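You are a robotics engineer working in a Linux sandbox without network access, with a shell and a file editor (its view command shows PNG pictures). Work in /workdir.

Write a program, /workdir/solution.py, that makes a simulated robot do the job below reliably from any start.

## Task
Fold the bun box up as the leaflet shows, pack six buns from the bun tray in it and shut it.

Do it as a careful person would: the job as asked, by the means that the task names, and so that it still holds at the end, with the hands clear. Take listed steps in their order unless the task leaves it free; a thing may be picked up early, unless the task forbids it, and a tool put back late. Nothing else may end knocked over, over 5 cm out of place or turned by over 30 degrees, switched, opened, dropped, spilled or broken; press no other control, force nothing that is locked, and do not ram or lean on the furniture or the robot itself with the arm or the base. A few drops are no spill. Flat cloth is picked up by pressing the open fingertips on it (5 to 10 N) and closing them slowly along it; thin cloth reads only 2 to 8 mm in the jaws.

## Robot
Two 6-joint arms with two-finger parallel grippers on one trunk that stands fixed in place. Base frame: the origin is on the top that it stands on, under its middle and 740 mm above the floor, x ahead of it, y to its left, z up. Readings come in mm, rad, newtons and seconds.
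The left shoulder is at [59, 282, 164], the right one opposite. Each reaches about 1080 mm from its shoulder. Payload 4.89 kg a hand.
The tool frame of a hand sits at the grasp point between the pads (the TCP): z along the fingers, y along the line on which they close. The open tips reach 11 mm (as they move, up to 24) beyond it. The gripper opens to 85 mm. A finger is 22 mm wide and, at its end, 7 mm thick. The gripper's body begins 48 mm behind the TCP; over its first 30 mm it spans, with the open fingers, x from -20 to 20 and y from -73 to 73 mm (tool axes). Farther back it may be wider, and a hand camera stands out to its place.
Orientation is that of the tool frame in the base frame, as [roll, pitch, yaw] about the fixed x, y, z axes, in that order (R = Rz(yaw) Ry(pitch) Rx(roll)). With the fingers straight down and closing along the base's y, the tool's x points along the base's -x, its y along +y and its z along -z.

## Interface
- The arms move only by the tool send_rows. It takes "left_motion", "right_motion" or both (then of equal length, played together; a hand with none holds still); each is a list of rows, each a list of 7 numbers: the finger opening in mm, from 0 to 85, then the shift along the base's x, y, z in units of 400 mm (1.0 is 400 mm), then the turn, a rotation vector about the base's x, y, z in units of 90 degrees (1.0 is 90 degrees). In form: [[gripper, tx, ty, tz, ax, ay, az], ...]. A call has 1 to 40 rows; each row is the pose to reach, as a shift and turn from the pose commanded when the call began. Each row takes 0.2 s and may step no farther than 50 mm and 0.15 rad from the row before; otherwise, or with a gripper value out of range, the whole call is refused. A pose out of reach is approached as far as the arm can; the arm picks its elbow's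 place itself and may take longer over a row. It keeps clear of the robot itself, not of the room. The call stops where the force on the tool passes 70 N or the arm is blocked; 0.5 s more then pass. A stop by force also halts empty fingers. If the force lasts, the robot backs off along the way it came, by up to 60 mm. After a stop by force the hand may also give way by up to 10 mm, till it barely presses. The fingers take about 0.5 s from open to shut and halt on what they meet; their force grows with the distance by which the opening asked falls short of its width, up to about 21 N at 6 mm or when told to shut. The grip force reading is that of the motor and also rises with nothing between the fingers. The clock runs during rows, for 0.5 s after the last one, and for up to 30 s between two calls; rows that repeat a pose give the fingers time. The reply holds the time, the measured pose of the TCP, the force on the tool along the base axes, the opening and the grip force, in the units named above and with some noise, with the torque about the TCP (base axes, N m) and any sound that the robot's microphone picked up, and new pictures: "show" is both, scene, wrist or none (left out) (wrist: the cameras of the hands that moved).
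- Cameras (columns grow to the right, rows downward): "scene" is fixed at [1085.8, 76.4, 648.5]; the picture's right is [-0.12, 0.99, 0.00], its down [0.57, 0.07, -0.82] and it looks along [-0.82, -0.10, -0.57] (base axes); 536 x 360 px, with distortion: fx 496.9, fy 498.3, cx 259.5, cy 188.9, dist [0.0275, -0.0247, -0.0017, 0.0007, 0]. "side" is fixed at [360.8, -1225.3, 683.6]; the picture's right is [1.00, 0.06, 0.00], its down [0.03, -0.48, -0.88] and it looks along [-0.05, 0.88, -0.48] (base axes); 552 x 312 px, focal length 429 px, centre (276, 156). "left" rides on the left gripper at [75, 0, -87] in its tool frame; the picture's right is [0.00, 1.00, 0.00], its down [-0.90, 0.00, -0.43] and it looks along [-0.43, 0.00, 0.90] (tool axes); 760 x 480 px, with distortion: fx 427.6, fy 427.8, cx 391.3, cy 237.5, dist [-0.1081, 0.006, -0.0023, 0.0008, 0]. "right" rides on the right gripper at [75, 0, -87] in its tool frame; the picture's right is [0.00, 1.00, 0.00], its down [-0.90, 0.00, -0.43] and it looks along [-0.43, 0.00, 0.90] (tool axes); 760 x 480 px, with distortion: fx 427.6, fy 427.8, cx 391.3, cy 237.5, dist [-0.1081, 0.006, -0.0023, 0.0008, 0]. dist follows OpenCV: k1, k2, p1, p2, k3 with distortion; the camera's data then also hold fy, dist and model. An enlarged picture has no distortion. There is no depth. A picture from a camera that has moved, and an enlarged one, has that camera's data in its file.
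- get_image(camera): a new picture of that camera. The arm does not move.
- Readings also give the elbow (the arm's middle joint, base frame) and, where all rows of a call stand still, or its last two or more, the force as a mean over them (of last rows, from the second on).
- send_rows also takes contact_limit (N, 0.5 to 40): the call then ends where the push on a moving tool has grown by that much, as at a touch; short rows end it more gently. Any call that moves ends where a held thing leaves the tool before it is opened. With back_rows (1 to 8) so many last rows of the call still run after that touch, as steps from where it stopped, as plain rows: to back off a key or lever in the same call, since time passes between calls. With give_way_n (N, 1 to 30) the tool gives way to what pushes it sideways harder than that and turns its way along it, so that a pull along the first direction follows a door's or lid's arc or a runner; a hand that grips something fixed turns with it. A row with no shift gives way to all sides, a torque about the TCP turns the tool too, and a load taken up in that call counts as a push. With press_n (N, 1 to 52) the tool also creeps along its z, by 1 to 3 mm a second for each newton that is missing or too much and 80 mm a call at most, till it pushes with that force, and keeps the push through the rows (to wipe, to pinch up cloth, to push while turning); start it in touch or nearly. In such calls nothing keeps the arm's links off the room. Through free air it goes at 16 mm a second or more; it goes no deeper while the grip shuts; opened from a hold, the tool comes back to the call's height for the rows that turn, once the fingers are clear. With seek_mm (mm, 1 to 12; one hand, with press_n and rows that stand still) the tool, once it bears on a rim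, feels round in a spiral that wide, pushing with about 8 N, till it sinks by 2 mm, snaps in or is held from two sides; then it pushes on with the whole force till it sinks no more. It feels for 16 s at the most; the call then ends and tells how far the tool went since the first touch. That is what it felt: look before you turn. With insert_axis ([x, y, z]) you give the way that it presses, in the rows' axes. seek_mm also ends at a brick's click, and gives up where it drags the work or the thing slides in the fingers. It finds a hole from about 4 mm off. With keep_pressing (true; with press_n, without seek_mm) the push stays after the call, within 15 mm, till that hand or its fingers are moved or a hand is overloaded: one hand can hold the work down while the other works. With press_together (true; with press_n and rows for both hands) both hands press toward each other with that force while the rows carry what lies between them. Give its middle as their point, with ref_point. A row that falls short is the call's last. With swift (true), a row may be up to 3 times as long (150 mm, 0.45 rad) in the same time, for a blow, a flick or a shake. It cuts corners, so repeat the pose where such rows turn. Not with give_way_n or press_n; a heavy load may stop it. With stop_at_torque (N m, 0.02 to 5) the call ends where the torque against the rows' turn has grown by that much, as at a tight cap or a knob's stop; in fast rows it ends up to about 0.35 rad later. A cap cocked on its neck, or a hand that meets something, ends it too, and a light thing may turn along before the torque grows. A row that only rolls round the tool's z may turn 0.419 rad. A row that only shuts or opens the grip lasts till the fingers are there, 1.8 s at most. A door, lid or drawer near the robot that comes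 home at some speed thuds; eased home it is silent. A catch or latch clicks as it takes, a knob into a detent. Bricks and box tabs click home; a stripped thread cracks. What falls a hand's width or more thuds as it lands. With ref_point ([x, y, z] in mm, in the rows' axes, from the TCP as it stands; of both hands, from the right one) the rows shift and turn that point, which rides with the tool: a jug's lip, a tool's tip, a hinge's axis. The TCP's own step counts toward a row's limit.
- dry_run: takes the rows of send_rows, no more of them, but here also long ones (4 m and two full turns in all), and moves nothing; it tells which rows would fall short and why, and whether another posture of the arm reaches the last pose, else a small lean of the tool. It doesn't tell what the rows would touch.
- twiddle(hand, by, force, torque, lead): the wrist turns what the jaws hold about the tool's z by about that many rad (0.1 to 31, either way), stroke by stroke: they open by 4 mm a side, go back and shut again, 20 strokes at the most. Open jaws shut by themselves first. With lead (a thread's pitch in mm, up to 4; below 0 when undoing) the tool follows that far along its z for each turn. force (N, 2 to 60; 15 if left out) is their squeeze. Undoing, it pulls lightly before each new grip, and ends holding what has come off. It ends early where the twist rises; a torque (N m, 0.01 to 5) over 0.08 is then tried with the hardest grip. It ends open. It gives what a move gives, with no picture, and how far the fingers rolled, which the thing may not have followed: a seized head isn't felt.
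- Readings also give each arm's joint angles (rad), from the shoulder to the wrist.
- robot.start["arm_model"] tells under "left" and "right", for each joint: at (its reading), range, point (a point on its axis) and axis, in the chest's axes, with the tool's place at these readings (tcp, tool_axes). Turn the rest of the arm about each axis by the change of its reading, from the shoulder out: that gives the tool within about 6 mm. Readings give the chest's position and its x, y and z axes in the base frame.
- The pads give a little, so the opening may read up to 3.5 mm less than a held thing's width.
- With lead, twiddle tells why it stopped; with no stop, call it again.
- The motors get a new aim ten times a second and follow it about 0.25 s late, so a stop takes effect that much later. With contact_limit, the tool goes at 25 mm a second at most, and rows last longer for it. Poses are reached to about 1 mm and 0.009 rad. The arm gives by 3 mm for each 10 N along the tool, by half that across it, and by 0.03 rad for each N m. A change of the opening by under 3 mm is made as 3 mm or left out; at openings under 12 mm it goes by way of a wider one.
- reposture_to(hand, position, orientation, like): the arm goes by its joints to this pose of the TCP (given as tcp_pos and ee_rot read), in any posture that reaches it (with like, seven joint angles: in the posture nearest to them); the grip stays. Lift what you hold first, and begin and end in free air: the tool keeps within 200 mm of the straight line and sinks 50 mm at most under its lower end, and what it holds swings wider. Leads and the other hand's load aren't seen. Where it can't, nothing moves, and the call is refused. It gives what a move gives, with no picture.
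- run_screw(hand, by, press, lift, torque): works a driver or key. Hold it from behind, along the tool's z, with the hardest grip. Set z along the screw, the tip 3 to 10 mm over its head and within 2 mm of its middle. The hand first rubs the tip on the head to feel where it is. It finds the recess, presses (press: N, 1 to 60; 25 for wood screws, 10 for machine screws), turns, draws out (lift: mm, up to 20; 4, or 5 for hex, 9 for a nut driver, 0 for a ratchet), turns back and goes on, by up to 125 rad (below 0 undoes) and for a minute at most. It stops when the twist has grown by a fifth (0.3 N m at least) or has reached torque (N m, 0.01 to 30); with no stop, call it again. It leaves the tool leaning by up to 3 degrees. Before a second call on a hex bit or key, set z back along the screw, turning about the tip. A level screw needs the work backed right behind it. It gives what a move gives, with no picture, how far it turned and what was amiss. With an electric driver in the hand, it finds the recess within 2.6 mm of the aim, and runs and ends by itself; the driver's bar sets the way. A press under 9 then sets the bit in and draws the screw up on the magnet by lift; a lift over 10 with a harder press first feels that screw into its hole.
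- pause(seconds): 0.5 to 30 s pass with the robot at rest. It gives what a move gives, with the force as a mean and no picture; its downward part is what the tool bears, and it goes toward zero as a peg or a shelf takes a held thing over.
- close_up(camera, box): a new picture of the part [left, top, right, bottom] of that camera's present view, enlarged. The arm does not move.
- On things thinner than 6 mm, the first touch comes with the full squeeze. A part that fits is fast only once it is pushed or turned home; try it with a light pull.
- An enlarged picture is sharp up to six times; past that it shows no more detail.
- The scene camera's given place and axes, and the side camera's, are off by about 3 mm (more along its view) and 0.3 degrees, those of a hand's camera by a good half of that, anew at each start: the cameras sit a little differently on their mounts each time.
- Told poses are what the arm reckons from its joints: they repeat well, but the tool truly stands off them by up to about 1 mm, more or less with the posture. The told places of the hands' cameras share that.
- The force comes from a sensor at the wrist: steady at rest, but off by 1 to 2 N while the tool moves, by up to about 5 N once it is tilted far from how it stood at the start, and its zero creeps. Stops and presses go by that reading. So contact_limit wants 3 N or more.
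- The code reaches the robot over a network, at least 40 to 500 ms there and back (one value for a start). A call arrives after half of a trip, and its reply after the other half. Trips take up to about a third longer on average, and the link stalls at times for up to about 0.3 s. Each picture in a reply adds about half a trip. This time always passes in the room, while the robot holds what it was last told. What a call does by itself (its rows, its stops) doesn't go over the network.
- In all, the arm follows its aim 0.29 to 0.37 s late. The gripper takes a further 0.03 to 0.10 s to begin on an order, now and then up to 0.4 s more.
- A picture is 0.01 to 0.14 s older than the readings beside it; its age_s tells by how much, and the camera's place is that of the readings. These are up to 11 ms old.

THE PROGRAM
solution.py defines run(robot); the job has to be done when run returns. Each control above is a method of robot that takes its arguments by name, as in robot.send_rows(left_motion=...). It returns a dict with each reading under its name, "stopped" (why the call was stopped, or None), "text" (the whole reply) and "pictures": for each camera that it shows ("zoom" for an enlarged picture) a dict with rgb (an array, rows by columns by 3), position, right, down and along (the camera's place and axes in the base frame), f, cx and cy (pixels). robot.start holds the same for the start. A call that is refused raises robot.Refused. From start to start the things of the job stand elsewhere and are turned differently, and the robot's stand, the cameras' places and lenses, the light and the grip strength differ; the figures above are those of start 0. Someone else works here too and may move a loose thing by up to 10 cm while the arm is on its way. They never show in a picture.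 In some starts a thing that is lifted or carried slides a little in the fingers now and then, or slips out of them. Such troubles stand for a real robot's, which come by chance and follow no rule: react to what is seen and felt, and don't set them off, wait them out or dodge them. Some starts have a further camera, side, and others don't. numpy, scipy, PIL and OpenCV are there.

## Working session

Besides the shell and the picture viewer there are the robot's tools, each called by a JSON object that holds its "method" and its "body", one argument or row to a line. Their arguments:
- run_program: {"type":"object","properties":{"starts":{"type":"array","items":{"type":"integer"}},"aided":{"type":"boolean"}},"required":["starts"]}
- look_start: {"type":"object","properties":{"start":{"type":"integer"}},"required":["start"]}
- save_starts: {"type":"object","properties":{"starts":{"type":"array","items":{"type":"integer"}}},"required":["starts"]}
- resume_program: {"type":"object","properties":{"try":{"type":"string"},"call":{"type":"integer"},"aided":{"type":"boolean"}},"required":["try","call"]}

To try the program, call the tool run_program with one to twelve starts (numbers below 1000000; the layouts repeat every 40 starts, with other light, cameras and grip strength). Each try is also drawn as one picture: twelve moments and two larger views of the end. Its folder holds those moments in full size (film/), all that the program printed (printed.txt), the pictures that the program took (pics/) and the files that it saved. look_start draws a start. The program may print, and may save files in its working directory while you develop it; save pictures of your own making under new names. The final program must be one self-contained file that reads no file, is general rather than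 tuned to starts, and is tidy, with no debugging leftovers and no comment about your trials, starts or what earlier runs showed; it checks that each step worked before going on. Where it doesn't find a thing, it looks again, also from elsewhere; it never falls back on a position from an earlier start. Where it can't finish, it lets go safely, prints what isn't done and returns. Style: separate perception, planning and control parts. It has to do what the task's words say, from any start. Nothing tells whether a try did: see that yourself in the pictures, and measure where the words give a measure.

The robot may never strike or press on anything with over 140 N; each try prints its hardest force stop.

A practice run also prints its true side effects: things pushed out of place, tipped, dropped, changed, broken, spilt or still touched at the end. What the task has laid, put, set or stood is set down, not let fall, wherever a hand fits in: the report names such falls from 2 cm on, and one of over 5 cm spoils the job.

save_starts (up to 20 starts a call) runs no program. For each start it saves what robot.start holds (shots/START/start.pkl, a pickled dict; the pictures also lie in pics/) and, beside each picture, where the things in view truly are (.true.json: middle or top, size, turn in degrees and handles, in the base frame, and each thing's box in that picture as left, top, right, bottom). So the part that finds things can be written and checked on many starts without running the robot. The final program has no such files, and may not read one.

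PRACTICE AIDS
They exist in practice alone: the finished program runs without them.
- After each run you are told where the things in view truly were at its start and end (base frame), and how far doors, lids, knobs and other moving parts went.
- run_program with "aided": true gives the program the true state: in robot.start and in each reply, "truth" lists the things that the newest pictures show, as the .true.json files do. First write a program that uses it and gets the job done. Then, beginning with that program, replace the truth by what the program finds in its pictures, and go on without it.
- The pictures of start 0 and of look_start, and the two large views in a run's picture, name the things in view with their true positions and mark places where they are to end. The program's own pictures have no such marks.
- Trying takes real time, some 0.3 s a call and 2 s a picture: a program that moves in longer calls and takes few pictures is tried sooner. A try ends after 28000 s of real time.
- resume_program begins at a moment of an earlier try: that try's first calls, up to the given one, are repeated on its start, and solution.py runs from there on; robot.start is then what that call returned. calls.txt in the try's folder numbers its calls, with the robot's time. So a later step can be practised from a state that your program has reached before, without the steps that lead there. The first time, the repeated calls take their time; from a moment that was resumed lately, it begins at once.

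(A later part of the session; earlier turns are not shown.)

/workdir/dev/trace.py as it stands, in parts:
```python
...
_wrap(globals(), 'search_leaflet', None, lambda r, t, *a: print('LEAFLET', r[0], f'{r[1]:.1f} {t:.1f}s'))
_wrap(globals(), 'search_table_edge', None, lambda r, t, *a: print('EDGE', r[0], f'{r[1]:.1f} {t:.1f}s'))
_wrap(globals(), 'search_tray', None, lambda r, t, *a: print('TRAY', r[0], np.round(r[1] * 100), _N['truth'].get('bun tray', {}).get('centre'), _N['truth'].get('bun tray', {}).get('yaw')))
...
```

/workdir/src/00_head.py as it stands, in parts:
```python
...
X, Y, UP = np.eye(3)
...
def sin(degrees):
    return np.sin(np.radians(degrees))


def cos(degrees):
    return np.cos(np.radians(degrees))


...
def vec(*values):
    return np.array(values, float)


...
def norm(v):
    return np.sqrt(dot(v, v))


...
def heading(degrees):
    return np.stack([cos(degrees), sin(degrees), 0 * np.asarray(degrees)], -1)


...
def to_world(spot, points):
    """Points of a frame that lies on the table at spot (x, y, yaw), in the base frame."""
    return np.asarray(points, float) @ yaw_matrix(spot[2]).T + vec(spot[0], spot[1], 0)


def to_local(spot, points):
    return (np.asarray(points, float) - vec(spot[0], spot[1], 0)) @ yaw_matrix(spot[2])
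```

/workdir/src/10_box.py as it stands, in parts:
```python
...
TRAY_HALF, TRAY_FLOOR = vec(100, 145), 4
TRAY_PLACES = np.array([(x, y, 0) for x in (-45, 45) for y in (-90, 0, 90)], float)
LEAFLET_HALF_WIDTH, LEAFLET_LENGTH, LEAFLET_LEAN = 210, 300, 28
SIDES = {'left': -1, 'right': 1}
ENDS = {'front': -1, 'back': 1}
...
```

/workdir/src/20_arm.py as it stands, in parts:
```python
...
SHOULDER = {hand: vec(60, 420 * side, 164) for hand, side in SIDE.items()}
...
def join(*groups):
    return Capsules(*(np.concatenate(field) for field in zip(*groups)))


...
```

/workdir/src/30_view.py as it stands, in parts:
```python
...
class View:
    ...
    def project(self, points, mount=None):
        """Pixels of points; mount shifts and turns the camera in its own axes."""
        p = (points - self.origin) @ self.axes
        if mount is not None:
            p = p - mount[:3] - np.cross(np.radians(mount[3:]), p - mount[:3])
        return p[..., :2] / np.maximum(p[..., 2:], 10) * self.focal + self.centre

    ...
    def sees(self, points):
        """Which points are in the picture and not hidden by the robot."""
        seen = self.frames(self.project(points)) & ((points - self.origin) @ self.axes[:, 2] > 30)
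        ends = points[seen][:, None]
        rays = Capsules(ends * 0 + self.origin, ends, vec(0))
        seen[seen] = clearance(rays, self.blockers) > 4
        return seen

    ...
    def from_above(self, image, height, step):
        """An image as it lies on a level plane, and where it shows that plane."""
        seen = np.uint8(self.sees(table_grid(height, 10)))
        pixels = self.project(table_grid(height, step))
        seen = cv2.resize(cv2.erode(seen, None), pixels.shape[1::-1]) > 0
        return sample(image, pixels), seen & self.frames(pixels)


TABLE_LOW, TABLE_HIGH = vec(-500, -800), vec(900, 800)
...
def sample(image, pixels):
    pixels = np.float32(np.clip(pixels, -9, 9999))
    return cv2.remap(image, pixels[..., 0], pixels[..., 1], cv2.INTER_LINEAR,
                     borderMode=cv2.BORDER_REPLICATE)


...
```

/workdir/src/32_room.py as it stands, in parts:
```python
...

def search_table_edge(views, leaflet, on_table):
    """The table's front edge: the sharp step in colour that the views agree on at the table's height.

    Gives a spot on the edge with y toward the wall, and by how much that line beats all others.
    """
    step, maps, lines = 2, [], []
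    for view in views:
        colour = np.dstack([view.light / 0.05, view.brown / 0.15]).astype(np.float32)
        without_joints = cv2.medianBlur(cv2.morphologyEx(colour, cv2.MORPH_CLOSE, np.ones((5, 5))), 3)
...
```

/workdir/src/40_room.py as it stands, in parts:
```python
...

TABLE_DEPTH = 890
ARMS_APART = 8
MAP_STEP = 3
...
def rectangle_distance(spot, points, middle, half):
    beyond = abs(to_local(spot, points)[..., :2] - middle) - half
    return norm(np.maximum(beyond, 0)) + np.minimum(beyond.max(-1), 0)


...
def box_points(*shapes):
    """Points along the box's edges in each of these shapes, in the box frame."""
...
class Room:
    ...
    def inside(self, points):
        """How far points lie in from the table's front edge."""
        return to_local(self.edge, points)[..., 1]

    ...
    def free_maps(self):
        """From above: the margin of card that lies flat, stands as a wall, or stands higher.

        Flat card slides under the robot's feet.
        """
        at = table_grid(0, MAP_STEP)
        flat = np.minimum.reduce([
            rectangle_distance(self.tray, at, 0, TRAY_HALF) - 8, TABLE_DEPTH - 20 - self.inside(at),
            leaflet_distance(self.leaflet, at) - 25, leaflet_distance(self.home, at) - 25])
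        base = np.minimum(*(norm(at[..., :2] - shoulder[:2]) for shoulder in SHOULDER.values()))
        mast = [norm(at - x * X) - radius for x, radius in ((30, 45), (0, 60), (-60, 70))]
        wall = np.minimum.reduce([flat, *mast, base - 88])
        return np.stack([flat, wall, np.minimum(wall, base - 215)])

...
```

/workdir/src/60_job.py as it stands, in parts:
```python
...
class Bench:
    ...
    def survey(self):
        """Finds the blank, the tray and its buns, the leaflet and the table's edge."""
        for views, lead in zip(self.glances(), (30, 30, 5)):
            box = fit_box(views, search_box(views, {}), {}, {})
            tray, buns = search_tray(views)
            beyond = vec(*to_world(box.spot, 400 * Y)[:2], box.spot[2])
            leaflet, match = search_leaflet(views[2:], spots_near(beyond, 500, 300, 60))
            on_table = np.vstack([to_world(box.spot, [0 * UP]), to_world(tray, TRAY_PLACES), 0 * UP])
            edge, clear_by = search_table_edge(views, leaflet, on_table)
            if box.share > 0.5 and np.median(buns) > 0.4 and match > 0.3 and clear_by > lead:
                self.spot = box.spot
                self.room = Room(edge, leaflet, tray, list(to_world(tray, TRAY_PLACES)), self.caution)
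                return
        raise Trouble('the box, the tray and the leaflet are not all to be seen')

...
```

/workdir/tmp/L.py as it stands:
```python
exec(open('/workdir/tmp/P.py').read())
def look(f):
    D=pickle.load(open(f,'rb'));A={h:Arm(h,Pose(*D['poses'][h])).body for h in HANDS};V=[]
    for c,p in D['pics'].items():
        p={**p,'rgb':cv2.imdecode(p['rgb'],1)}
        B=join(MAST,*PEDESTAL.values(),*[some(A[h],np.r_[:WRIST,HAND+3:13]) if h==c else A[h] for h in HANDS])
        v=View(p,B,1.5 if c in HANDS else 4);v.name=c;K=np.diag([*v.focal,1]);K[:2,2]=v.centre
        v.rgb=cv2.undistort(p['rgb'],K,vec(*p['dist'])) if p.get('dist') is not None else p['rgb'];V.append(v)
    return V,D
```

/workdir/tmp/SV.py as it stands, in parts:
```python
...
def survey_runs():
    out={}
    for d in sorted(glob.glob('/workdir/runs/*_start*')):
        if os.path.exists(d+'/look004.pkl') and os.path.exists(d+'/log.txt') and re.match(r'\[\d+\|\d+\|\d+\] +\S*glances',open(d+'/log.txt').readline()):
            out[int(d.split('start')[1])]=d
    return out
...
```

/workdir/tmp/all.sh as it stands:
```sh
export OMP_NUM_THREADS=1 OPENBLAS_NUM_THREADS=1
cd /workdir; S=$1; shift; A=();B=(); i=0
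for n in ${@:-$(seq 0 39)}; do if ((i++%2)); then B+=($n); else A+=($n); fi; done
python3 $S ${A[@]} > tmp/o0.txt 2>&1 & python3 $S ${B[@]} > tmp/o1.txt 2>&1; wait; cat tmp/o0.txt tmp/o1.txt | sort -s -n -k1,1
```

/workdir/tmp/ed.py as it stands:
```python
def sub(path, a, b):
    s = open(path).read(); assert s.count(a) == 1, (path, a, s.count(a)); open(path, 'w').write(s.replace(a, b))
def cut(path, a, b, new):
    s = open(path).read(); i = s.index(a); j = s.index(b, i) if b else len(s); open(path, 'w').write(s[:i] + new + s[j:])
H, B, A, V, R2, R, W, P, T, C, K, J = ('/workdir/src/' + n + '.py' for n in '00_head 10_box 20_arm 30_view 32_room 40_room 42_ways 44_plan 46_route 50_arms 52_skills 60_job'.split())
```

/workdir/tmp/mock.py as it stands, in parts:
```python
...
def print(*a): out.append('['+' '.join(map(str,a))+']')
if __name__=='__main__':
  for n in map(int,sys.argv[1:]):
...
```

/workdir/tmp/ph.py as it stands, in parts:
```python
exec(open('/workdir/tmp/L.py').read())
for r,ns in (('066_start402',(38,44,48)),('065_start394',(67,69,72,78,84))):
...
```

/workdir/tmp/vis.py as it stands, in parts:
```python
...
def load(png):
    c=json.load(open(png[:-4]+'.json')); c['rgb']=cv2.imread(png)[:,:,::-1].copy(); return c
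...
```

View /workdir/tmp/a.png

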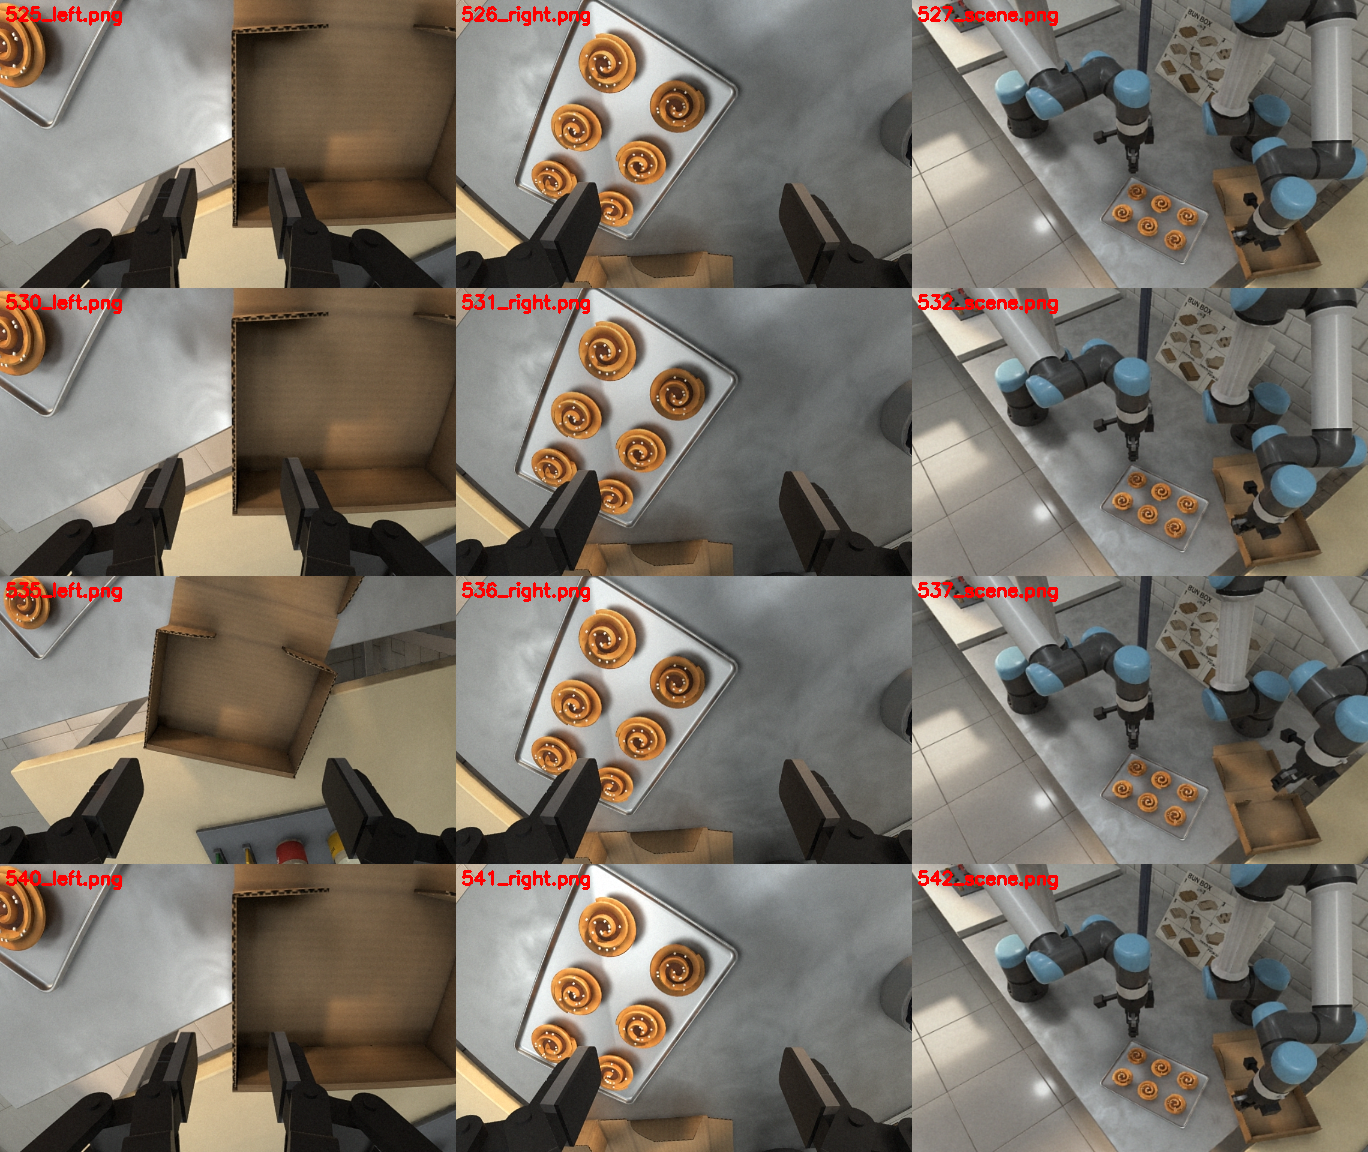

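```bash
cd /workdir && python3 - <<'E'
import glob,cv2,numpy as np
ims=[]
for n in (498,501,505,506,508,510,512,513,517,518,519):
    fs=sorted(glob.glob(f'/workdir/runs/068_start{n}/pics/*.png'))
    # the last hand pictures that show most card
    best=None
    cand=[f for f in fs if 'scene' not in f and 'side' not in f]
    import json
    end={498:(429,-97),501:(313,-116),505:(205,-96),506:(-282,-244),508:(-307,-239),510:(321,-120),512:(-304,-217),513:(130,-161),517:(385,555),518:(307,-89),519:(186,-48)}[n]
    def sc(f):
        j=json.load(open(f[:-3]+'json'));d=np.array([*end,50])-j['position'];return d@j['along']/np.linalg.norm(d)-np.linalg.norm(d)/3000
    c=[f for f in cand[::-1] if sc(f)>0.72][:1] or cand[-1:]
    ims.append(cv2.putText(cv2.resize(cv2.imread(c[0]),(380,240)),f"{n} {c[0].split('/')[-1]} of {fs[-1].split('/')[-1][:3]}",(5,20),0,.55,(0,0,255),2))
ims.append(0*ims[0])
cv2.imwrite('/workdir/tmp/a.png',np.vstack([np.hstack(ims[i:i+4]) for i in range(0,12,4)]))
E
python3 - <<'E'
import json,glob,pickle,numpy as np
W=pickle.load(open('/workdir/tmp/worlds.pkl','rb'))
for n in range(40):
    T={}
    for f in glob.glob(f'/workdir/shots/{n}/pics/*.true.json')+glob.glob(f'/workdir/shots/{n}/*.true.json'):
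        d=json.load(open(f)); d=d if isinstance(d,list) else d.get('things',d)
        for t in d:
            if 'bun' not in t['name']: T[t['name']]=t.get('centre') or t.get('middle')
    e=W[n]['edge'];a=np.radians(e[2]);ux=np.array([np.cos(a),np.sin(a)])
    print(n,round(e[2]),'tray u',round(W[n]['tray'][:2]@ux),'ped',[round(np.array([60,y])@ux) for y in (420,-420)],{k[:14]:round(np.array(v[:2])@ux) for k,v in list(T.items())[:4]})
E
```

```text
0 45 tray u 385 ped [339, -255] {}
1 46 tray u 228 ped [342, -258] {'spelt name pla': 894}
2 90 tray u 246 ped [420, -420] {}
3 45 tray u 362 ped [339, -255] {}
4 45 tray u 342 ped [339, -255] {'spelt name pla': 945, 'wheat name pla': 945, 'rye starter ja': 945, 'wheat starter ': 945}
5 45 tray u 303 ped [339, -255] {}
6 90 tray u 204 ped [419, -421] {}
7 46 tray u 462 ped [342, -258] {}
8 90 tray u 168 ped [419, -421] {}
9 44 tray u 347 ped [337, -252] {}
10 46 tray u 284 ped [342, -258] {'spelt name pla': 944}
11 45 tray u 277 ped [339, -255] {}
12 46 tray u 338 ped [342, -258] {'spelt name pla': 944, 'wheat name pla': 944, 'rye starter ja': 945}
13 45 tray u 337 ped [339, -255] {}
14 44 tray u 302 ped [337, -252] {}
15 45 tray u 277 ped [339, -255] {'spelt name pla': 894, 'wheat name pla': 895}
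16 46 tray u 251 ped [342, -258] {}
17 90 tray u 206 ped [420, -420] {}
18 90 tray u 250 ped [420, -420] {}
19 45 tray u 351 ped [339, -255] {}
20 46 tray u 239 ped [342, -258] {}
21 45 tray u 438 ped [339, -255] {}
22 90 tray u 534 ped [420, -420] {'rye starter ja': 1095, 'wheat name pla': 1095, 'spelt name pla': 1095, 'wheat starter ': 1095}
23 46 tray u 422 ped [342, -258] {}
24 46 tray u 344 ped [342, -258] {'spelt name pla': 944, 'wheat name pla': 944, 'rye starter ja': 945, 'rye name plate': 1044}
25 -45 tray u 617 ped [-255, 339] {}
26 45 tray u 320 ped [339, -255] {'spelt name pla': 945, 'wheat name pla': 945, 'rye starter ja': 945, 'rye name plate': 1045}
27 45 tray u 453 ped [339, -255] {'wheat name pla': 1045}
28 45 tray u 339 ped [339, -255] {'spelt name pla': 945, 'wheat name pla': 945, 'rye starter ja': 945}
29 90 tray u 238 ped [420, -420] {}
30 46 tray u 434 ped [342, -258] {'rye starter ja': 1045}
31 45 tray u 311 ped [339, -255] {'spelt name pla': 945, 'wheat name pla': 945, 'rye starter ja': 945}
32 45 tray u 303 ped [339, -255] {'spelt name pla': 945, 'wheat name pla': 945}
33 45 tray u 317 ped [339, -255] {'spelt name pla': 945, 'wheat name pla': 945, 'rye starter ja': 945, 'rye name plate': 1045}
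34 45 tray u 280 ped [339, -255] {}
35 90 tray u 202 ped [420, -420] {}
36 90 tray u 226 ped [420, -420] {}
37 -90 tray u 186 ped [-420, 420] {'wheat starter ': 845, 'rye starter ja': 845, 'wheat name pla': 845, 'parts board': 895}
38 46 tray u 394 ped [342, -258] {'wheat name pla': 994, 'rye starter ja': 995, 'wheat starter ': 996, 'parts board': 1045}
39 46 tray u 360 ped [342, -258] {}
```

View /workdir/tmp/a.png

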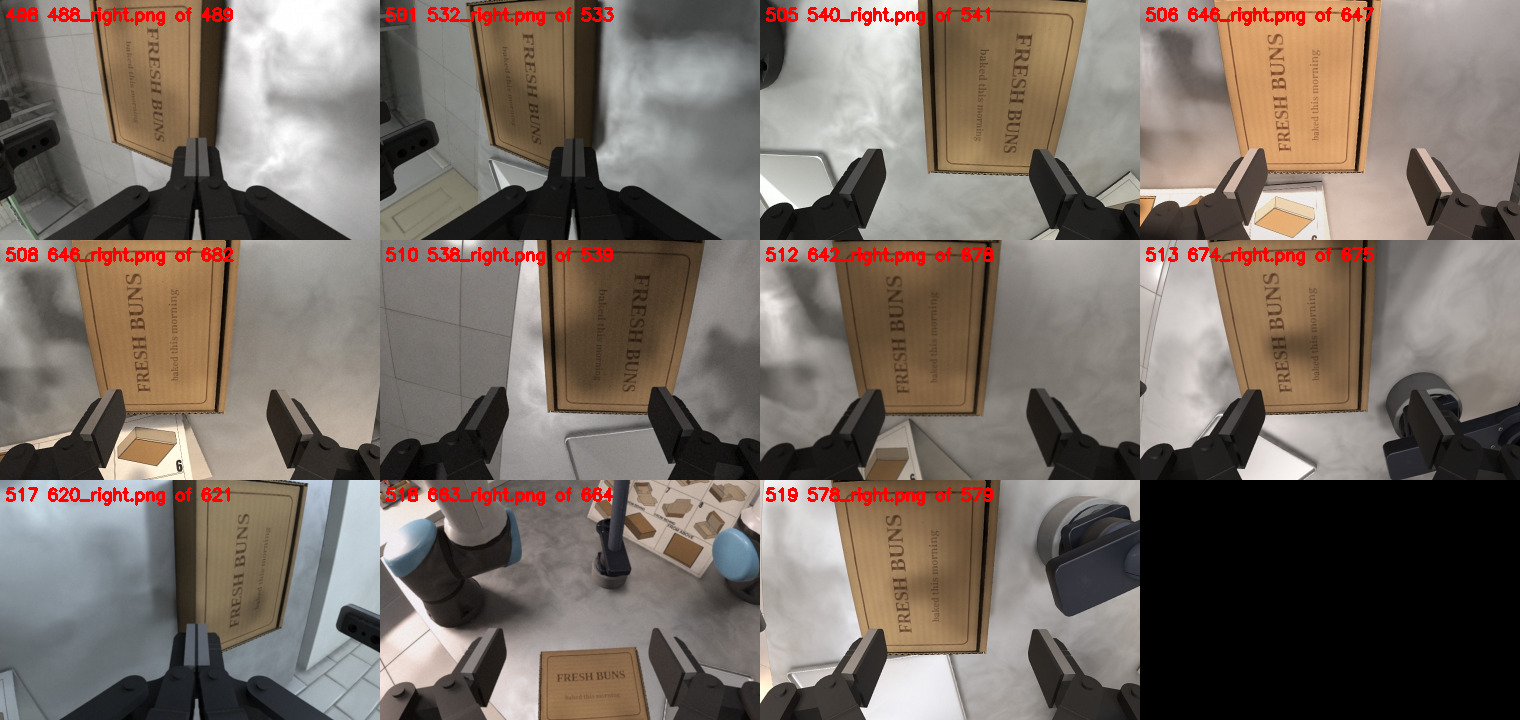

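```bash
cd /workdir && cat tmp/P.py; ls -d runs/06[1-7]_start* | sed 's/.*start//' | awk '{print $1%40}' | sort -n | uniq | tr '\n' ' '; cat > tmp/ends0.py <<'E'
exec(open('/workdir/tmp/L.py').read())
import os
W=pickle.load(open('/workdir/tmp/worlds.pkl','rb'))
def runs_of(n):
    return [r for r in sorted(glob.glob('/workdir/runs/06[1-7]_start*')) if int(r.split('start')[1])%40==n and os.path.exists(r+'/look004.pkl') and pickle.load(open(r+'/look001.pkl','rb'))['call']<5]
def survey_views(r):
    V=[]
    for i in range(1,5): V+=look(f'{r}/look{i:03d}.pkl')[0]
    return V
if __name__=='__main__':
  ims=[]
  for n in (9,37,25,2,1,22):
    r=runs_of(n)[-1];V=survey_views(r);e=W[n]['edge'];a=e[2]
    d=e[:2]@heading(a+90)[:2]
    u,v=np.meshgrid(np.arange(-1000,1000,4.),np.arange(-100,950,4.)[::-1])
    pts=u[...,None]*heading(a)+(v+d)[...,None]*heading(a+90)
    row=[]
    for group in ([V[-1]],V[:-1][::-1]):
        im=np.zeros(u.shape+(3,),np.uint8)
        for w in group:
            s=w.sees(pts)
            im[s]=sample(w.rgb,w.project(pts))[s][:,::-1]
        for x in range(-1000,1000,200): cv2.line(im,((x+1000)//4,0),((x+1000)//4,8),(0,0,255));cv2.putText(im,str(x),((x+1000)//4-12,20),0,.35,(0,0,255))
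        cv2.putText(im,str(n),(5,50),0,.8,(0,255,0),2)
        row.append(im)
    ims.append(np.hstack(row))
  cv2.imwrite('/workdir/tmp/a.png',np.vstack(ims))
E
python3 tmp/ends0.py
```

```text
import sys,pickle,glob,time,json
sys.path.insert(0,'/workdir/tmp')
def src(*fs):
    for f in fs: exec(compile(open(f).read(),f,'exec'),globals())
src(*[f for f in sorted(glob.glob('/workdir/src/*.py')) if f[13]<'5'])
np.set_printoptions(precision=1,suppress=True,linewidth=200)
from lay import layout
def pose_of(r,h): return Pose(vec(*r[h+'_tcp_pos']),Rotation.from_euler('xyz',r[h+'_ee_rot']).as_matrix(),max(0,r[h+'_finger_gap']))
def views_of(r,cams=('left','right','scene'),arms=None):
    A={h:Arm(h,pose_of(arms or r,h)).body for h in HANDS};V=[]
    for c,p in r['pictures'].items():
        if c not in cams: continue
        B=join(MAST,*PEDESTAL.values(),*[some(A[h],np.r_[:WRIST,HAND+3:13]) if h==c else A[h] for h in HANDS])
        v=View(p,B,1.5 if c in HANDS else 4);v.rgb=p['rgb'];v.name=c
        K=np.diag([*v.focal,1]);K[:2,2]=v.centre
        if p.get('dist') is not None: v.rgb=cv2.undistort(p['rgb'],K,vec(*p['dist']))
        V.append(v)
    return V
def surveys():
    for d in sorted(glob.glob('/workdir/runs/*/survey.pkl')):
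        n=int(d.split('start')[1].split('/')[0]);D=pickle.load(open(d,'rb'))
        yield n,D
def overlay(v,spot,folds):
    im=v.rgb[:,:,::-1].copy()
    l,i,at,n=silhouette(v,spot,folds,np.zeros(6))
    if len(at):
        o,f=edge_offsets(v,at,n,4)
        for p,k in zip(at,f): cv2.circle(im,tuple(np.int32(p*8)),8,(0,255,0) if k else (0,0,255),-1,shift=3)
    return im
0 1 2 3 4 5 6 7 8 9 10 11 12 13 14 15 16 17 18 19 20 21 22 23 24 25 26 27 28 29 31 32 33 34 35 36 37 38 39 
```

View /workdir/tmp/a.png

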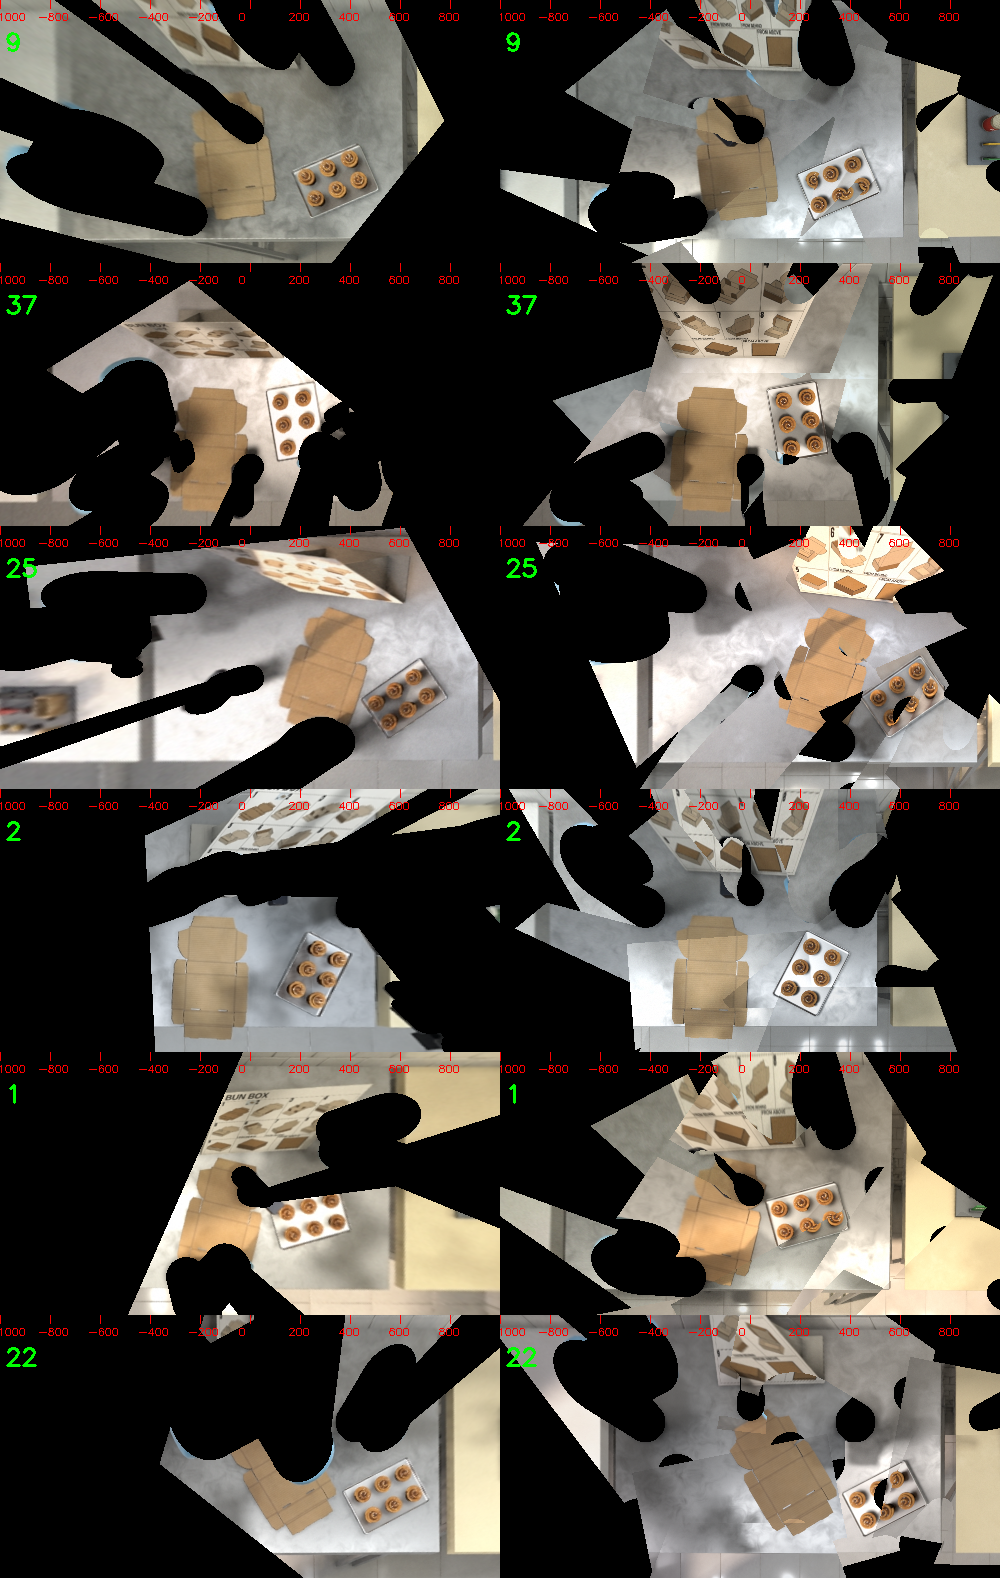

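```bash
cd /workdir/tmp && python3 - <<'E'
from ed import *
s=open(R2).read()
i=s.index('def search_table_edge')
s=s[:i]+'''STEP_MAP = 2  # the size of a cell in the maps in which the table's edges are sought


def bare_map(view):
    """From above, at the table's height: lightness, brownness, and whether a bare surface shows."""
    colour = np.dstack([view.light / 0.05, view.brown / 0.15]).astype(np.float32)
    without_joints = cv2.medianBlur(cv2.morphologyEx(colour, cv2.MORPH_CLOSE, np.ones((5, 5))), 3)
    colour, seen = view.from_above(without_joints, 0, STEP_MAP)
    bare = cv2.erode(np.uint8(seen & (colour[..., 1] < 4)), np.ones((7, 7)), borderValue=0)
    return np.dstack([colour, bare]).astype(np.float32)


def step_votes(maps, yaw, span, offsets):
    """How clearly the views show a sharp step in colour along lines that head one way."""
    offsets = np.r_[offsets[0] - STEP_MAP, offsets, offsets[-1] + STEP_MAP]
    points = np.arange(*span, 8)[:, None] * heading(yaw) + offsets[:, None, None] * heading(yaw + 90)
    cells, total = ((points[..., :2] - TABLE_LOW) / STEP_MAP - 0.5)[..., ::-1], 0
    for view, image in maps:
        strip = sample(image, cells)
        slope = cv2.blur((strip[2:] - strip[:-2])[..., :2], (9, 1))
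        sharp = np.minimum(norm(slope) - norm(cv2.blur(slope, (1, 15))), 1)
        votes = ((sharp - 0.3) * strip[1:-1, :, 2]).sum(1)
        total = total + cv2.dilate(votes, np.ones(1 + 2 * int(view.error))).ravel()
    return total


def table_middle(maps, yaw, front, on_table):
    """How far along its front edge the table's middle lies: half way between two steps in colour."""
    along = on_table @ heading(yaw)
    middles = np.arange(along.max() - TABLE_HALF_LENGTH, along.min() + TABLE_HALF_LENGTH, STEP_MAP)
    if not len(middles):
        return along.mean()
    votes = sum(np.maximum(step_votes(maps, yaw - 90, (-front - 700, -front), middles + end), 0)
                for end in (-TABLE_HALF_LENGTH, TABLE_HALF_LENGTH))
    return middles[np.argmax(votes - abs(middles - middles.mean()) / 100)]


def search_table(views, leaflet, on_table):
    """The table's edges: sharp steps in colour that the views agree on at the table's height.

    Gives the middle of the front edge, with y toward the wall, and by how much it beats other lines.
    """
    maps, lines = [(view, bare_map(view)) for view in views], []
    for yaw in leaflet[2] + np.arange(-32, 32, 0.5):
        inward = heading(yaw + 90)
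        foot = leaflet[:2] @ inward[:2]
        offsets = np.arange(foot - 738, min(foot - 460, np.min(on_table @ inward)) - STEP_MAP, STEP_MAP)
        if len(offsets) > 2:
            lines += zip(step_votes(maps, yaw, (-800, 800), offsets), offsets, itertools.repeat(yaw))
    best, front, yaw = max(lines, default=(0, 0, 0))
    rival = max((score for score, at, _ in lines if abs(at - front) > 25), default=0)
    middle = table_middle(maps, yaw, front, np.vstack([on_table, *SHOULDER.values()]))
    return middle * heading(yaw) + front * heading(yaw + 90) + yaw * UP, best - max(rival, 0)
'''
open(R2,'w').write(s)
sub(R,"TABLE_DEPTH = 890\n","")
sub(B,"SIDES = {'left': -1, 'right': 1}","TABLE_HALF_LENGTH, TABLE_DEPTH = 650, 890\nSIDES = {'left': -1, 'right': 1}")
sub(J,"search_table_edge(","search_table(")
sub('/workdir/dev/trace.py',"'search_table_edge'","'search_table'")
E
cat > ends1.py <<'E'
import sys
L=list(map(int,sys.argv[1:]));__name__='x'
exec(open('/workdir/tmp/ends0.py').read())
for n in L:
    res=[]
    for r in runs_of(n)[-2:]:
        V=survey_views(r);w=W[n];e=w['edge']
        import re
        m=re.search(r'EDGE \[([^\]]*)\]',open(r+'/log.txt').read());e=vec(*map(float,m[1].split()))
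        yaw=e[2];front=e[:2]@heading(yaw+90)[:2]
        maps=[(v,bare_map(v)) for v in V]
        on=np.vstack([to_world(w['box'],[0*UP]),to_world(w['tray'],TRAY_PLACES),0*UP,*SHOULDER.values()])
        mid=table_middle(maps,yaw,front,on)
        along=on@heading(yaw);ms=np.arange(along.max()-650,along.min()+650,2)
        vs=[np.maximum(step_votes(maps,yaw-90,(-front-700,-front),ms+end),0) for end in (-650,650)]
        i=abs(ms-mid).argmin();far=abs(ms-mid)>20;t=vs[0]+vs[1]
        res.append(f"end {mid+650:.0f} v {vs[0][i]:.0f}+{vs[1][i]:.0f} rival {t[far].max():.0f}@{ms[far][t[far].argmax()]-mid:.0f} peaks {ms[vs[0].argmax()]-mid:.0f},{ms[vs[1].argmax()]-mid:.0f}")
    print(n,' | '.join(res),flush=True)
E
cd ..; time timeout 500 bash tmp/all.sh tmp/ends1.py
```

```text
0 end 609 v 12+100 rival 54@24 peaks -58,0 | end 606 v 28+85 rival 27@-58 peaks 4,-4
1 end 559 v 0+117 rival 53@60 peaks 14,0 | end 562 v 13+81 rival 11@54 peaks 0,-2
2 end 510 v 0+68 rival 9@22 peaks 4,0 | end 508 v 3+58 rival 4@50 peaks -2,0
3 end 610 v 10+57 rival 19@62 peaks -64,-2 | end 611 v 29+88 rival 38@-62 peaks -62,-4
4 end 609 v 13+104 rival 19@56 peaks -4,-2 | end 607 v 18+78 rival 27@44 peaks -60,-2
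5 end 556 v 0+114 rival 62@60 peaks -36,-2 | end 556 v 18+63 rival 19@-58 peaks -4,0
6 end 586 v 0+34 rival 24@-24 peaks -80,0 | end 560 v 15+55 rival 14@-54 peaks 0,-8
7 end 757 v 0+75 rival 33@52 peaks -14,-2 | end 758 v 0+55 rival 13@30 peaks 10,-2
8 end 510 v 7+28 rival 3@40 peaks -4,-2
9 end 610 v 0+69 rival 7@264 peaks -64,0 | end 609 v 6+118 rival 31@54 peaks 6,-4
10 end 612 v 0+61 rival 12@-52 peaks 10,-2 | end 608 v 15+57 rival 4@-58 peaks 2,-4
11 end 505 v 2+139 rival 62@54 peaks -16,0 | end 508 v 1+92 rival 3@454 peaks 4,-4
12 end 607 v 0+86 rival 39@56 peaks -58,-2 | end 608 v 0+116 rival 65@58 peaks -60,0
13 end 604 v 16+49 rival 9@-62 peaks 0,0 | end 612 v 12+123 rival 72@54 peaks 4,-4
14 end 608 v 21+84 rival 18@54 peaks 2,-4 | end 610 v 33+52 rival 19@-54 peaks 6,-4
15 end 560 v 0+46 rival 13@-52 peaks -52,-4 | end 554 v 14+116 rival 62@50 peaks -4,0
16 end 556 v 16+55 rival 17@-52 peaks -52,2 | end 555 v 3+101 rival 15@50 peaks -64,0
17 end 510 v 30+66 rival 62@52 peaks -4,-2
18 end 508 v 12+80 rival 33@60 peaks -2,-2
19 end 610 v 27+105 rival 28@-54 peaks 2,-4 | end 610 v 9+86 rival 37@52 peaks 4,-4
20 end 508 v 0+115 rival 52@60 peaks 16,-2 | end 510 v 16+107 rival 11@46 peaks 4,-4
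21 end 709 v 0+65 rival 16@34 peaks 20,-4 | end 708 v 0+65 rival 15@22 peaks 20,-2
22 end 759 v 17+127 rival 15@-30 peaks 0,-2
23 end 709 v 17+67 rival 10@-64 peaks -2,-4 | end 708 v 0+109 rival 17@268 peaks -66,-2
24 end 610 v 0+124 rival 56@54 peaks -58,-4 | end 610 v 0+112 rival 66@58 peaks 0,-4
25 end 906 v 55+25 rival 35@-56 peaks 0,-4
26 end 602 v 30+66 rival 26@-60 peaks 0,-2
27 end 709 v 0+81 rival 15@26 peaks 8,-2 | end 707 v 0+68 rival 20@22 peaks 6,0
28 end 605 v 2+145 rival 87@62 peaks -92,0 | end 608 v 0+62 rival 48@58 peaks -60,-2
29 end 512 v 12+37 rival 17@56 peaks -2,-4
30 
31 end 606 v 31+62 rival 50@60 peaks -2,0 | end 611 v 0+69 rival 13@56 peaks 8,-2
32 end 612 v 0+69 rival 37@54 peaks -50,-4
33 end 608 v 11+81 rival 24@60 peaks -66,-2
34 end 561 v 6+58 rival 22@-52 peaks 6,-2 | end 561 v 28+60 rival 12@22 peaks 2,-4
35 end 508 v 50+33 rival 5@28 peaks 0,-4
36 end 560 v 3+75 rival 1@56 peaks -2,0
37 end 514 v 3+56 rival 26@34 peaks -16,-4
38 end 657 v 0+72 rival 44@60 peaks -72,-2
39 end 655 v 19+77 rival 21@-56 peaks -56,-2
real	0m49.111s
user	1m26.926s
sys	0m3.576s
```

```bash
cd /workdir/tmp && python3 - <<'E'
from ed import *
sub(R,"""            rectangle_distance(self.tray, at, 0, TRAY_HALF) - 8, TABLE_DEPTH - 20 - self.inside(at),
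""","""            rectangle_distance(self.tray, at, 0, TRAY_HALF) - 8, TABLE_DEPTH - 20 - self.inside(at),
            TABLE_HALF_LENGTH - 35 - abs(to_local(self.edge, at)[..., 0]),
""")
E
cp worlds.pkl worlds_old.pkl; cat > ends2.py <<'E'
__name__='x'
exec(open('/workdir/tmp/ends0.py').read())
import re
ends={int(l.split()[0]):round((float(re.findall(r'end (\d+)',l)[-1])-10)/50)*50+10 for f in ('o0','o1') for l in open(f'/workdir/tmp/{f}.txt') if 'end' in l};ends[30]=710
for n in range(40):
    e=W[n]['edge'];yaw=e[2];front=e[:2]@heading(yaw+90)[:2]
    W[n]['edge']=e=(ends[n]-650)*heading(yaw)+front*heading(yaw+90)+yaw*UP
    out=[]
    for r in [r for r in sorted(glob.glob('/workdir/runs/06[3-7]_start*')) if int(r.split('start')[1])%40==n]:
        worst=999
        for l in open(r+'/log.txt',errors='ignore'):
            if 'STATE' in l:
                S=eval(l.split('STATE ')[1]);pts=to_world(vec(*S['spot']),box_points(S['folds']))
                worst=min(worst,(650-abs(to_local(e,pts)[:,0])).min())
        out.append(round(worst))
    print(n,ends[n],out,end=' | ')
pickle.dump(W,open('/workdir/tmp/worlds.pkl','wb'))
E
python3 ends2.py
```

```text
0 610 [308, 310] | 1 560 [161, -170] | 2 510 [462, 385] | 3 610 [342, 323] | 4 610 [320] | 5 560 [266, 277] | 6 560 [492, 484] | 7 760 [370] | 8 510 [378] | 9 610 [472] | 10 610 [385, 314] | 11 510 [311, 311] | 12 610 [234, 295] | 13 610 [378, 126] | 14 610 [303] | 15 560 [269, 416, 299] | 16 560 [290] | 17 510 [431] | 18 510 [410] | 19 610 [225, 235] | 20 510 [207, 259] | 21 710 [] | 22 760 [414] | 23 710 [385, 379] | 24 610 [428, 299, 203] | 25 910 [267] | 26 610 [167] | 27 710 [295, 359, 399] | 28 610 [338] | 29 510 [363] | 30 710 [] | 31 610 [333, 259] | 32 610 [359] | 33 610 [285] | 34 560 [222, 258, 215] | 35 510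 [380] | 36 560 [476] | 37 510 [134] | 38 660 [359] | 39 660 [369] | 
```

```bash
cd /workdir && export OMP_NUM_THREADS=1 OPENBLAS_NUM_THREADS=1; (timeout 540 python3 tmp/mock.py 1 37 > tmp/o0.txt 2>&1 &  timeout 540 python3 tmp/mock.py 9 13 25 > tmp/o1.txt 2>&1; wait); cat tmp/o0.txt tmp/o1.txt | cut -c1-700; ./sum 066_start401 | cut -c1-600; grep -a CARRY runs/066_start401/log.txt | cut -c1-120
```

```text
1 P L130 P >l(60,-235,32) rwL ~15/8s >l(10,-285,17) lwR >rt(-115,-260,122) rbeR >r(-90,-235,142) lfeL >r(60,-210,92) rfeL >rt(60,-160,-128) lbeL >r(-40,-210,-108) frR >l(-40,-185,-103) ~15/12s flR lwiL >r(-90,-235,-63) rwiR >r(-290,-285,172) >r(-140,-335,72) baR >r(-240,-285,92) buR buR buR buR buR buR >r(-240,-235,-58) liR L130 | 315 calls 1078s sim, 104s cpu []
37 P >r(88,214,-93) rwR >r(63,164,-18) lwL >l(138,139,-28) rfeR rbeL >r(13,189,-23) lfeL >r(-62,189,37) lbeL >l(163,139,62) frR flL lwiL >l(263,39,12) rwiL >l(138,64,-48) baL buL buL buL buL buL buL >l(163,64,-43) liR | 261 calls 848s sim, 44s cpu ['leave/lift:r:-4,30']
9 P L105 P >r(134,-131,51) rwL lwR rfeL >l(159,-131,46) rbeL >l(209,-181,86) lfeL >l(34,-206,16) lbeR >l(159,-106,46) frR >l(234,-181,46) rwiL lwiR >l(234,-256,71) flR >l(9,-206,76) baR >r(-166,-181,51) buR buR buR buR buR buR >r(-291,-206,-69) liR L105 | 285 calls 952s sim, 57s cpu ['hover_over/travel:l:-4,32', 'leave/lift:l:-9,46']
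13 P >l(239,-254,61) rwL >l(164,-154,31) lwR rbeL rfeL >l(189,-179,86) lfeL >l(39,-229,-4) lbeR >l(239,-179,41) frR rwiL >l(239,-254,21) lwiR >l(239,-304,16) flL >rt(-86,-329,76) baR >rt(-236,-279,96) buR buR buR buR buR buR >r(-286,-254,-59) liR | 263 calls 893s sim, 52s cpu ['shut/back_up:r:87,-10', 'tuck_flap/straddle:r:53,-8']
25 P lwL >l(158,-177,-38) rwR rbeR lbeR >l(208,-102,7) rfeR >l(258,-2,12) lfeR frR rwiR lwiL flL >l(208,-52,-13) baL buL buR buR buR buR buR liR | 222 calls 742s sim, 29s cpu ['go_to_rest/travel:l:33,-7']
== start401 [756|1826|2706] END LEAF@19 >l rwL >l lwR [injected.]@131 lwR >r rbeR >r rfeL >r lfeL >r lbeR frL [injected.]@322 frR >l rwiL >l flR [injected.]@438 flR >l lwiR [injected.]@511 lwiL baR@540 buLx5@563 >l buR@662 liL@685 LEAF@727
[42|101|305] CARRY left Drag 0 [  35.6 -213.3   31.6] [  35.6 -263.3   31.6]
[99|266|477] CARRY left Pinch 0 [  35.6 -263.3   31.6] [  10.6 -263.3   21.6]
[161|422|826] CARRY right Pinch 25 [  11.4 -266.4   21.4] [-238.6 -291.4  101.4]
[195|518|980] CARRY right Pinch 0 [-238.6 -291.4  101.4] [  36.4 -216.4   86.4]
[233|618|1116] CARRY right Pinch 0 [  36.4 -216.4   86.4] [ -13.6 -191.4  126.4]
[269|704|1219] CARRY right Pinch 0 [ -13.6 -191.4  126.4] [ 336.4 -141.4  136.4]
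[360|942|1558] CARRY left Pinch 0 [ 338.2 -142.1  135.9] [ 363.2 -117.1  130.9]
[400|1035|1682] CARRY left Pinch 0 [ 363.2 -117.1  130.9] [488.2  57.9 150.9]
[476|1210|1968] CARRY left Pinch 0 [494.1  59.1 150.8] [569.1 309.1 160.8]
[647|1592|2487] CARRY left Pinch 0 [566.7 311.7 161.1] [541.7 236.7 166.1]
```

```bash
cd /workdir && cat > tmp/ends3.py <<'E'
import sys,re
L=list(map(int,sys.argv[1:]));__name__='x'
exec(open('/workdir/tmp/ends0.py').read())
for n in L:
    r=runs_of(n)[-1];V=survey_views(r);w=W[n];log=open(r+'/log.txt').read()
    m=re.search(r'EDGE \[([^\]]*)\] (\S+)',log);e=vec(*map(float,m[1].split()))
    lf=vec(*map(float,re.search(r'LEAFLET \[([^\]]*)\]',log)[1].split()))
    on=np.vstack([to_world(w['box'],[0*UP]),to_world(w['tray'],TRAY_PLACES),0*UP])
    t=time.time();edge,lead=search_table(V,lf,on)
    print(n,'vs old',to_local(e,edge*(1,1,0))[1].round(1),round(edge[2]-e[2],1),'lead',round(lead),m[2],'vs truth',to_local(w['edge'],edge*(1,1,0))[:2],f'{time.time()-t:.0f}s',flush=True)
E
bash tmp/all.sh tmp/ends3.py 0 2 6 9 25 37 22 20; python3 - <<'E'
import glob,cv2,numpy as np,json
ims=[]
for n,end in ((512,None),(505,None)):
    fs=[f for f in sorted(glob.glob(f'/workdir/runs/068_start{n}/pics/*.png')) if 'scene' not in f and 'side' not in f]
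    def orange(f):
        im=cv2.imread(f).astype(float);return ((im[...,2]>1.5*im[...,1])&(im[...,2]>110)).mean()
    late=fs[-(30 if n==512 else 16):]
    for f in sorted(late,key=orange)[-2:]: ims.append(cv2.putText(cv2.resize(cv2.imread(f),(380,240)),f"{n} {f.split('/')[-1]}",(5,20),0,.55,(0,0,255),2))
cv2.imwrite('/workdir/tmp/a.png',np.hstack(ims))
E
```

```text
0 vs old 0.0 0.0 lead 199 199.5 vs truth [-0.  -0.1] 3s
2 vs old 0.0 0.0 lead 169 165.8 vs truth [-4.5  4.2] 3s
6 vs old 0.1 0.0 lead 165 165.2 vs truth [-4.9  4.9] 3s
9 vs old 0.1 0.0 lead 209 208.9 vs truth [ 3.4 -7.5] 2s
20 vs old 0.1 0.0 lead 167 167.0 vs truth [-3.2  4.1] 3s
22 vs old -0.1 0.0 lead 178 177.7 vs truth [-1.8  0.3] 2s
25 vs old -0.1 0.0 lead 119 122.1 vs truth [-2.   5.4] 3s
37 vs old 0.1 0.0 lead 21 20.5 vs truth [ 5.3 -0.1] 3s
```

View /workdir/tmp/a.png

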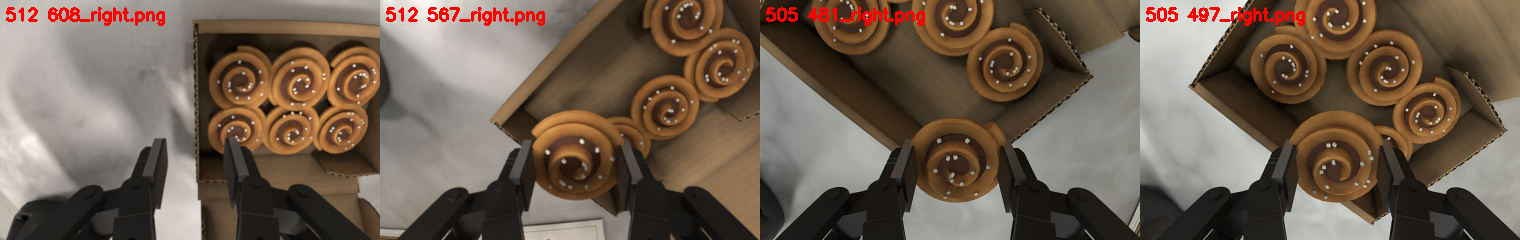

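```bash
cd /workdir && ./mk src/*.py && python3 -c "import ast;ast.parse(open('solution.py').read())" && awk 'length>110' solution.py; grep -c "" solution.py; grep -n "search_table\|TABLE_HALF_LENGTH" solution.py | cut -c1-100; rm -rf tmp/src_bak_069; cp -r src tmp/src_bak_069
```

```text
2554
110:TABLE_HALF_LENGTH, TABLE_DEPTH = 650, 890
738:    middles = np.arange(along.max() - TABLE_HALF_LENGTH, along.min() + TABLE_HALF_LENGTH, STEP_M
742:                for end in (-TABLE_HALF_LENGTH, TABLE_HALF_LENGTH))
746:def search_table(views, leaflet, on_table):
931:            TABLE_HALF_LENGTH - 35 - abs(to_local(self.edge, at)[..., 0]),
2133:            edge, clear_by = search_table(views, leaflet, on_table)
```

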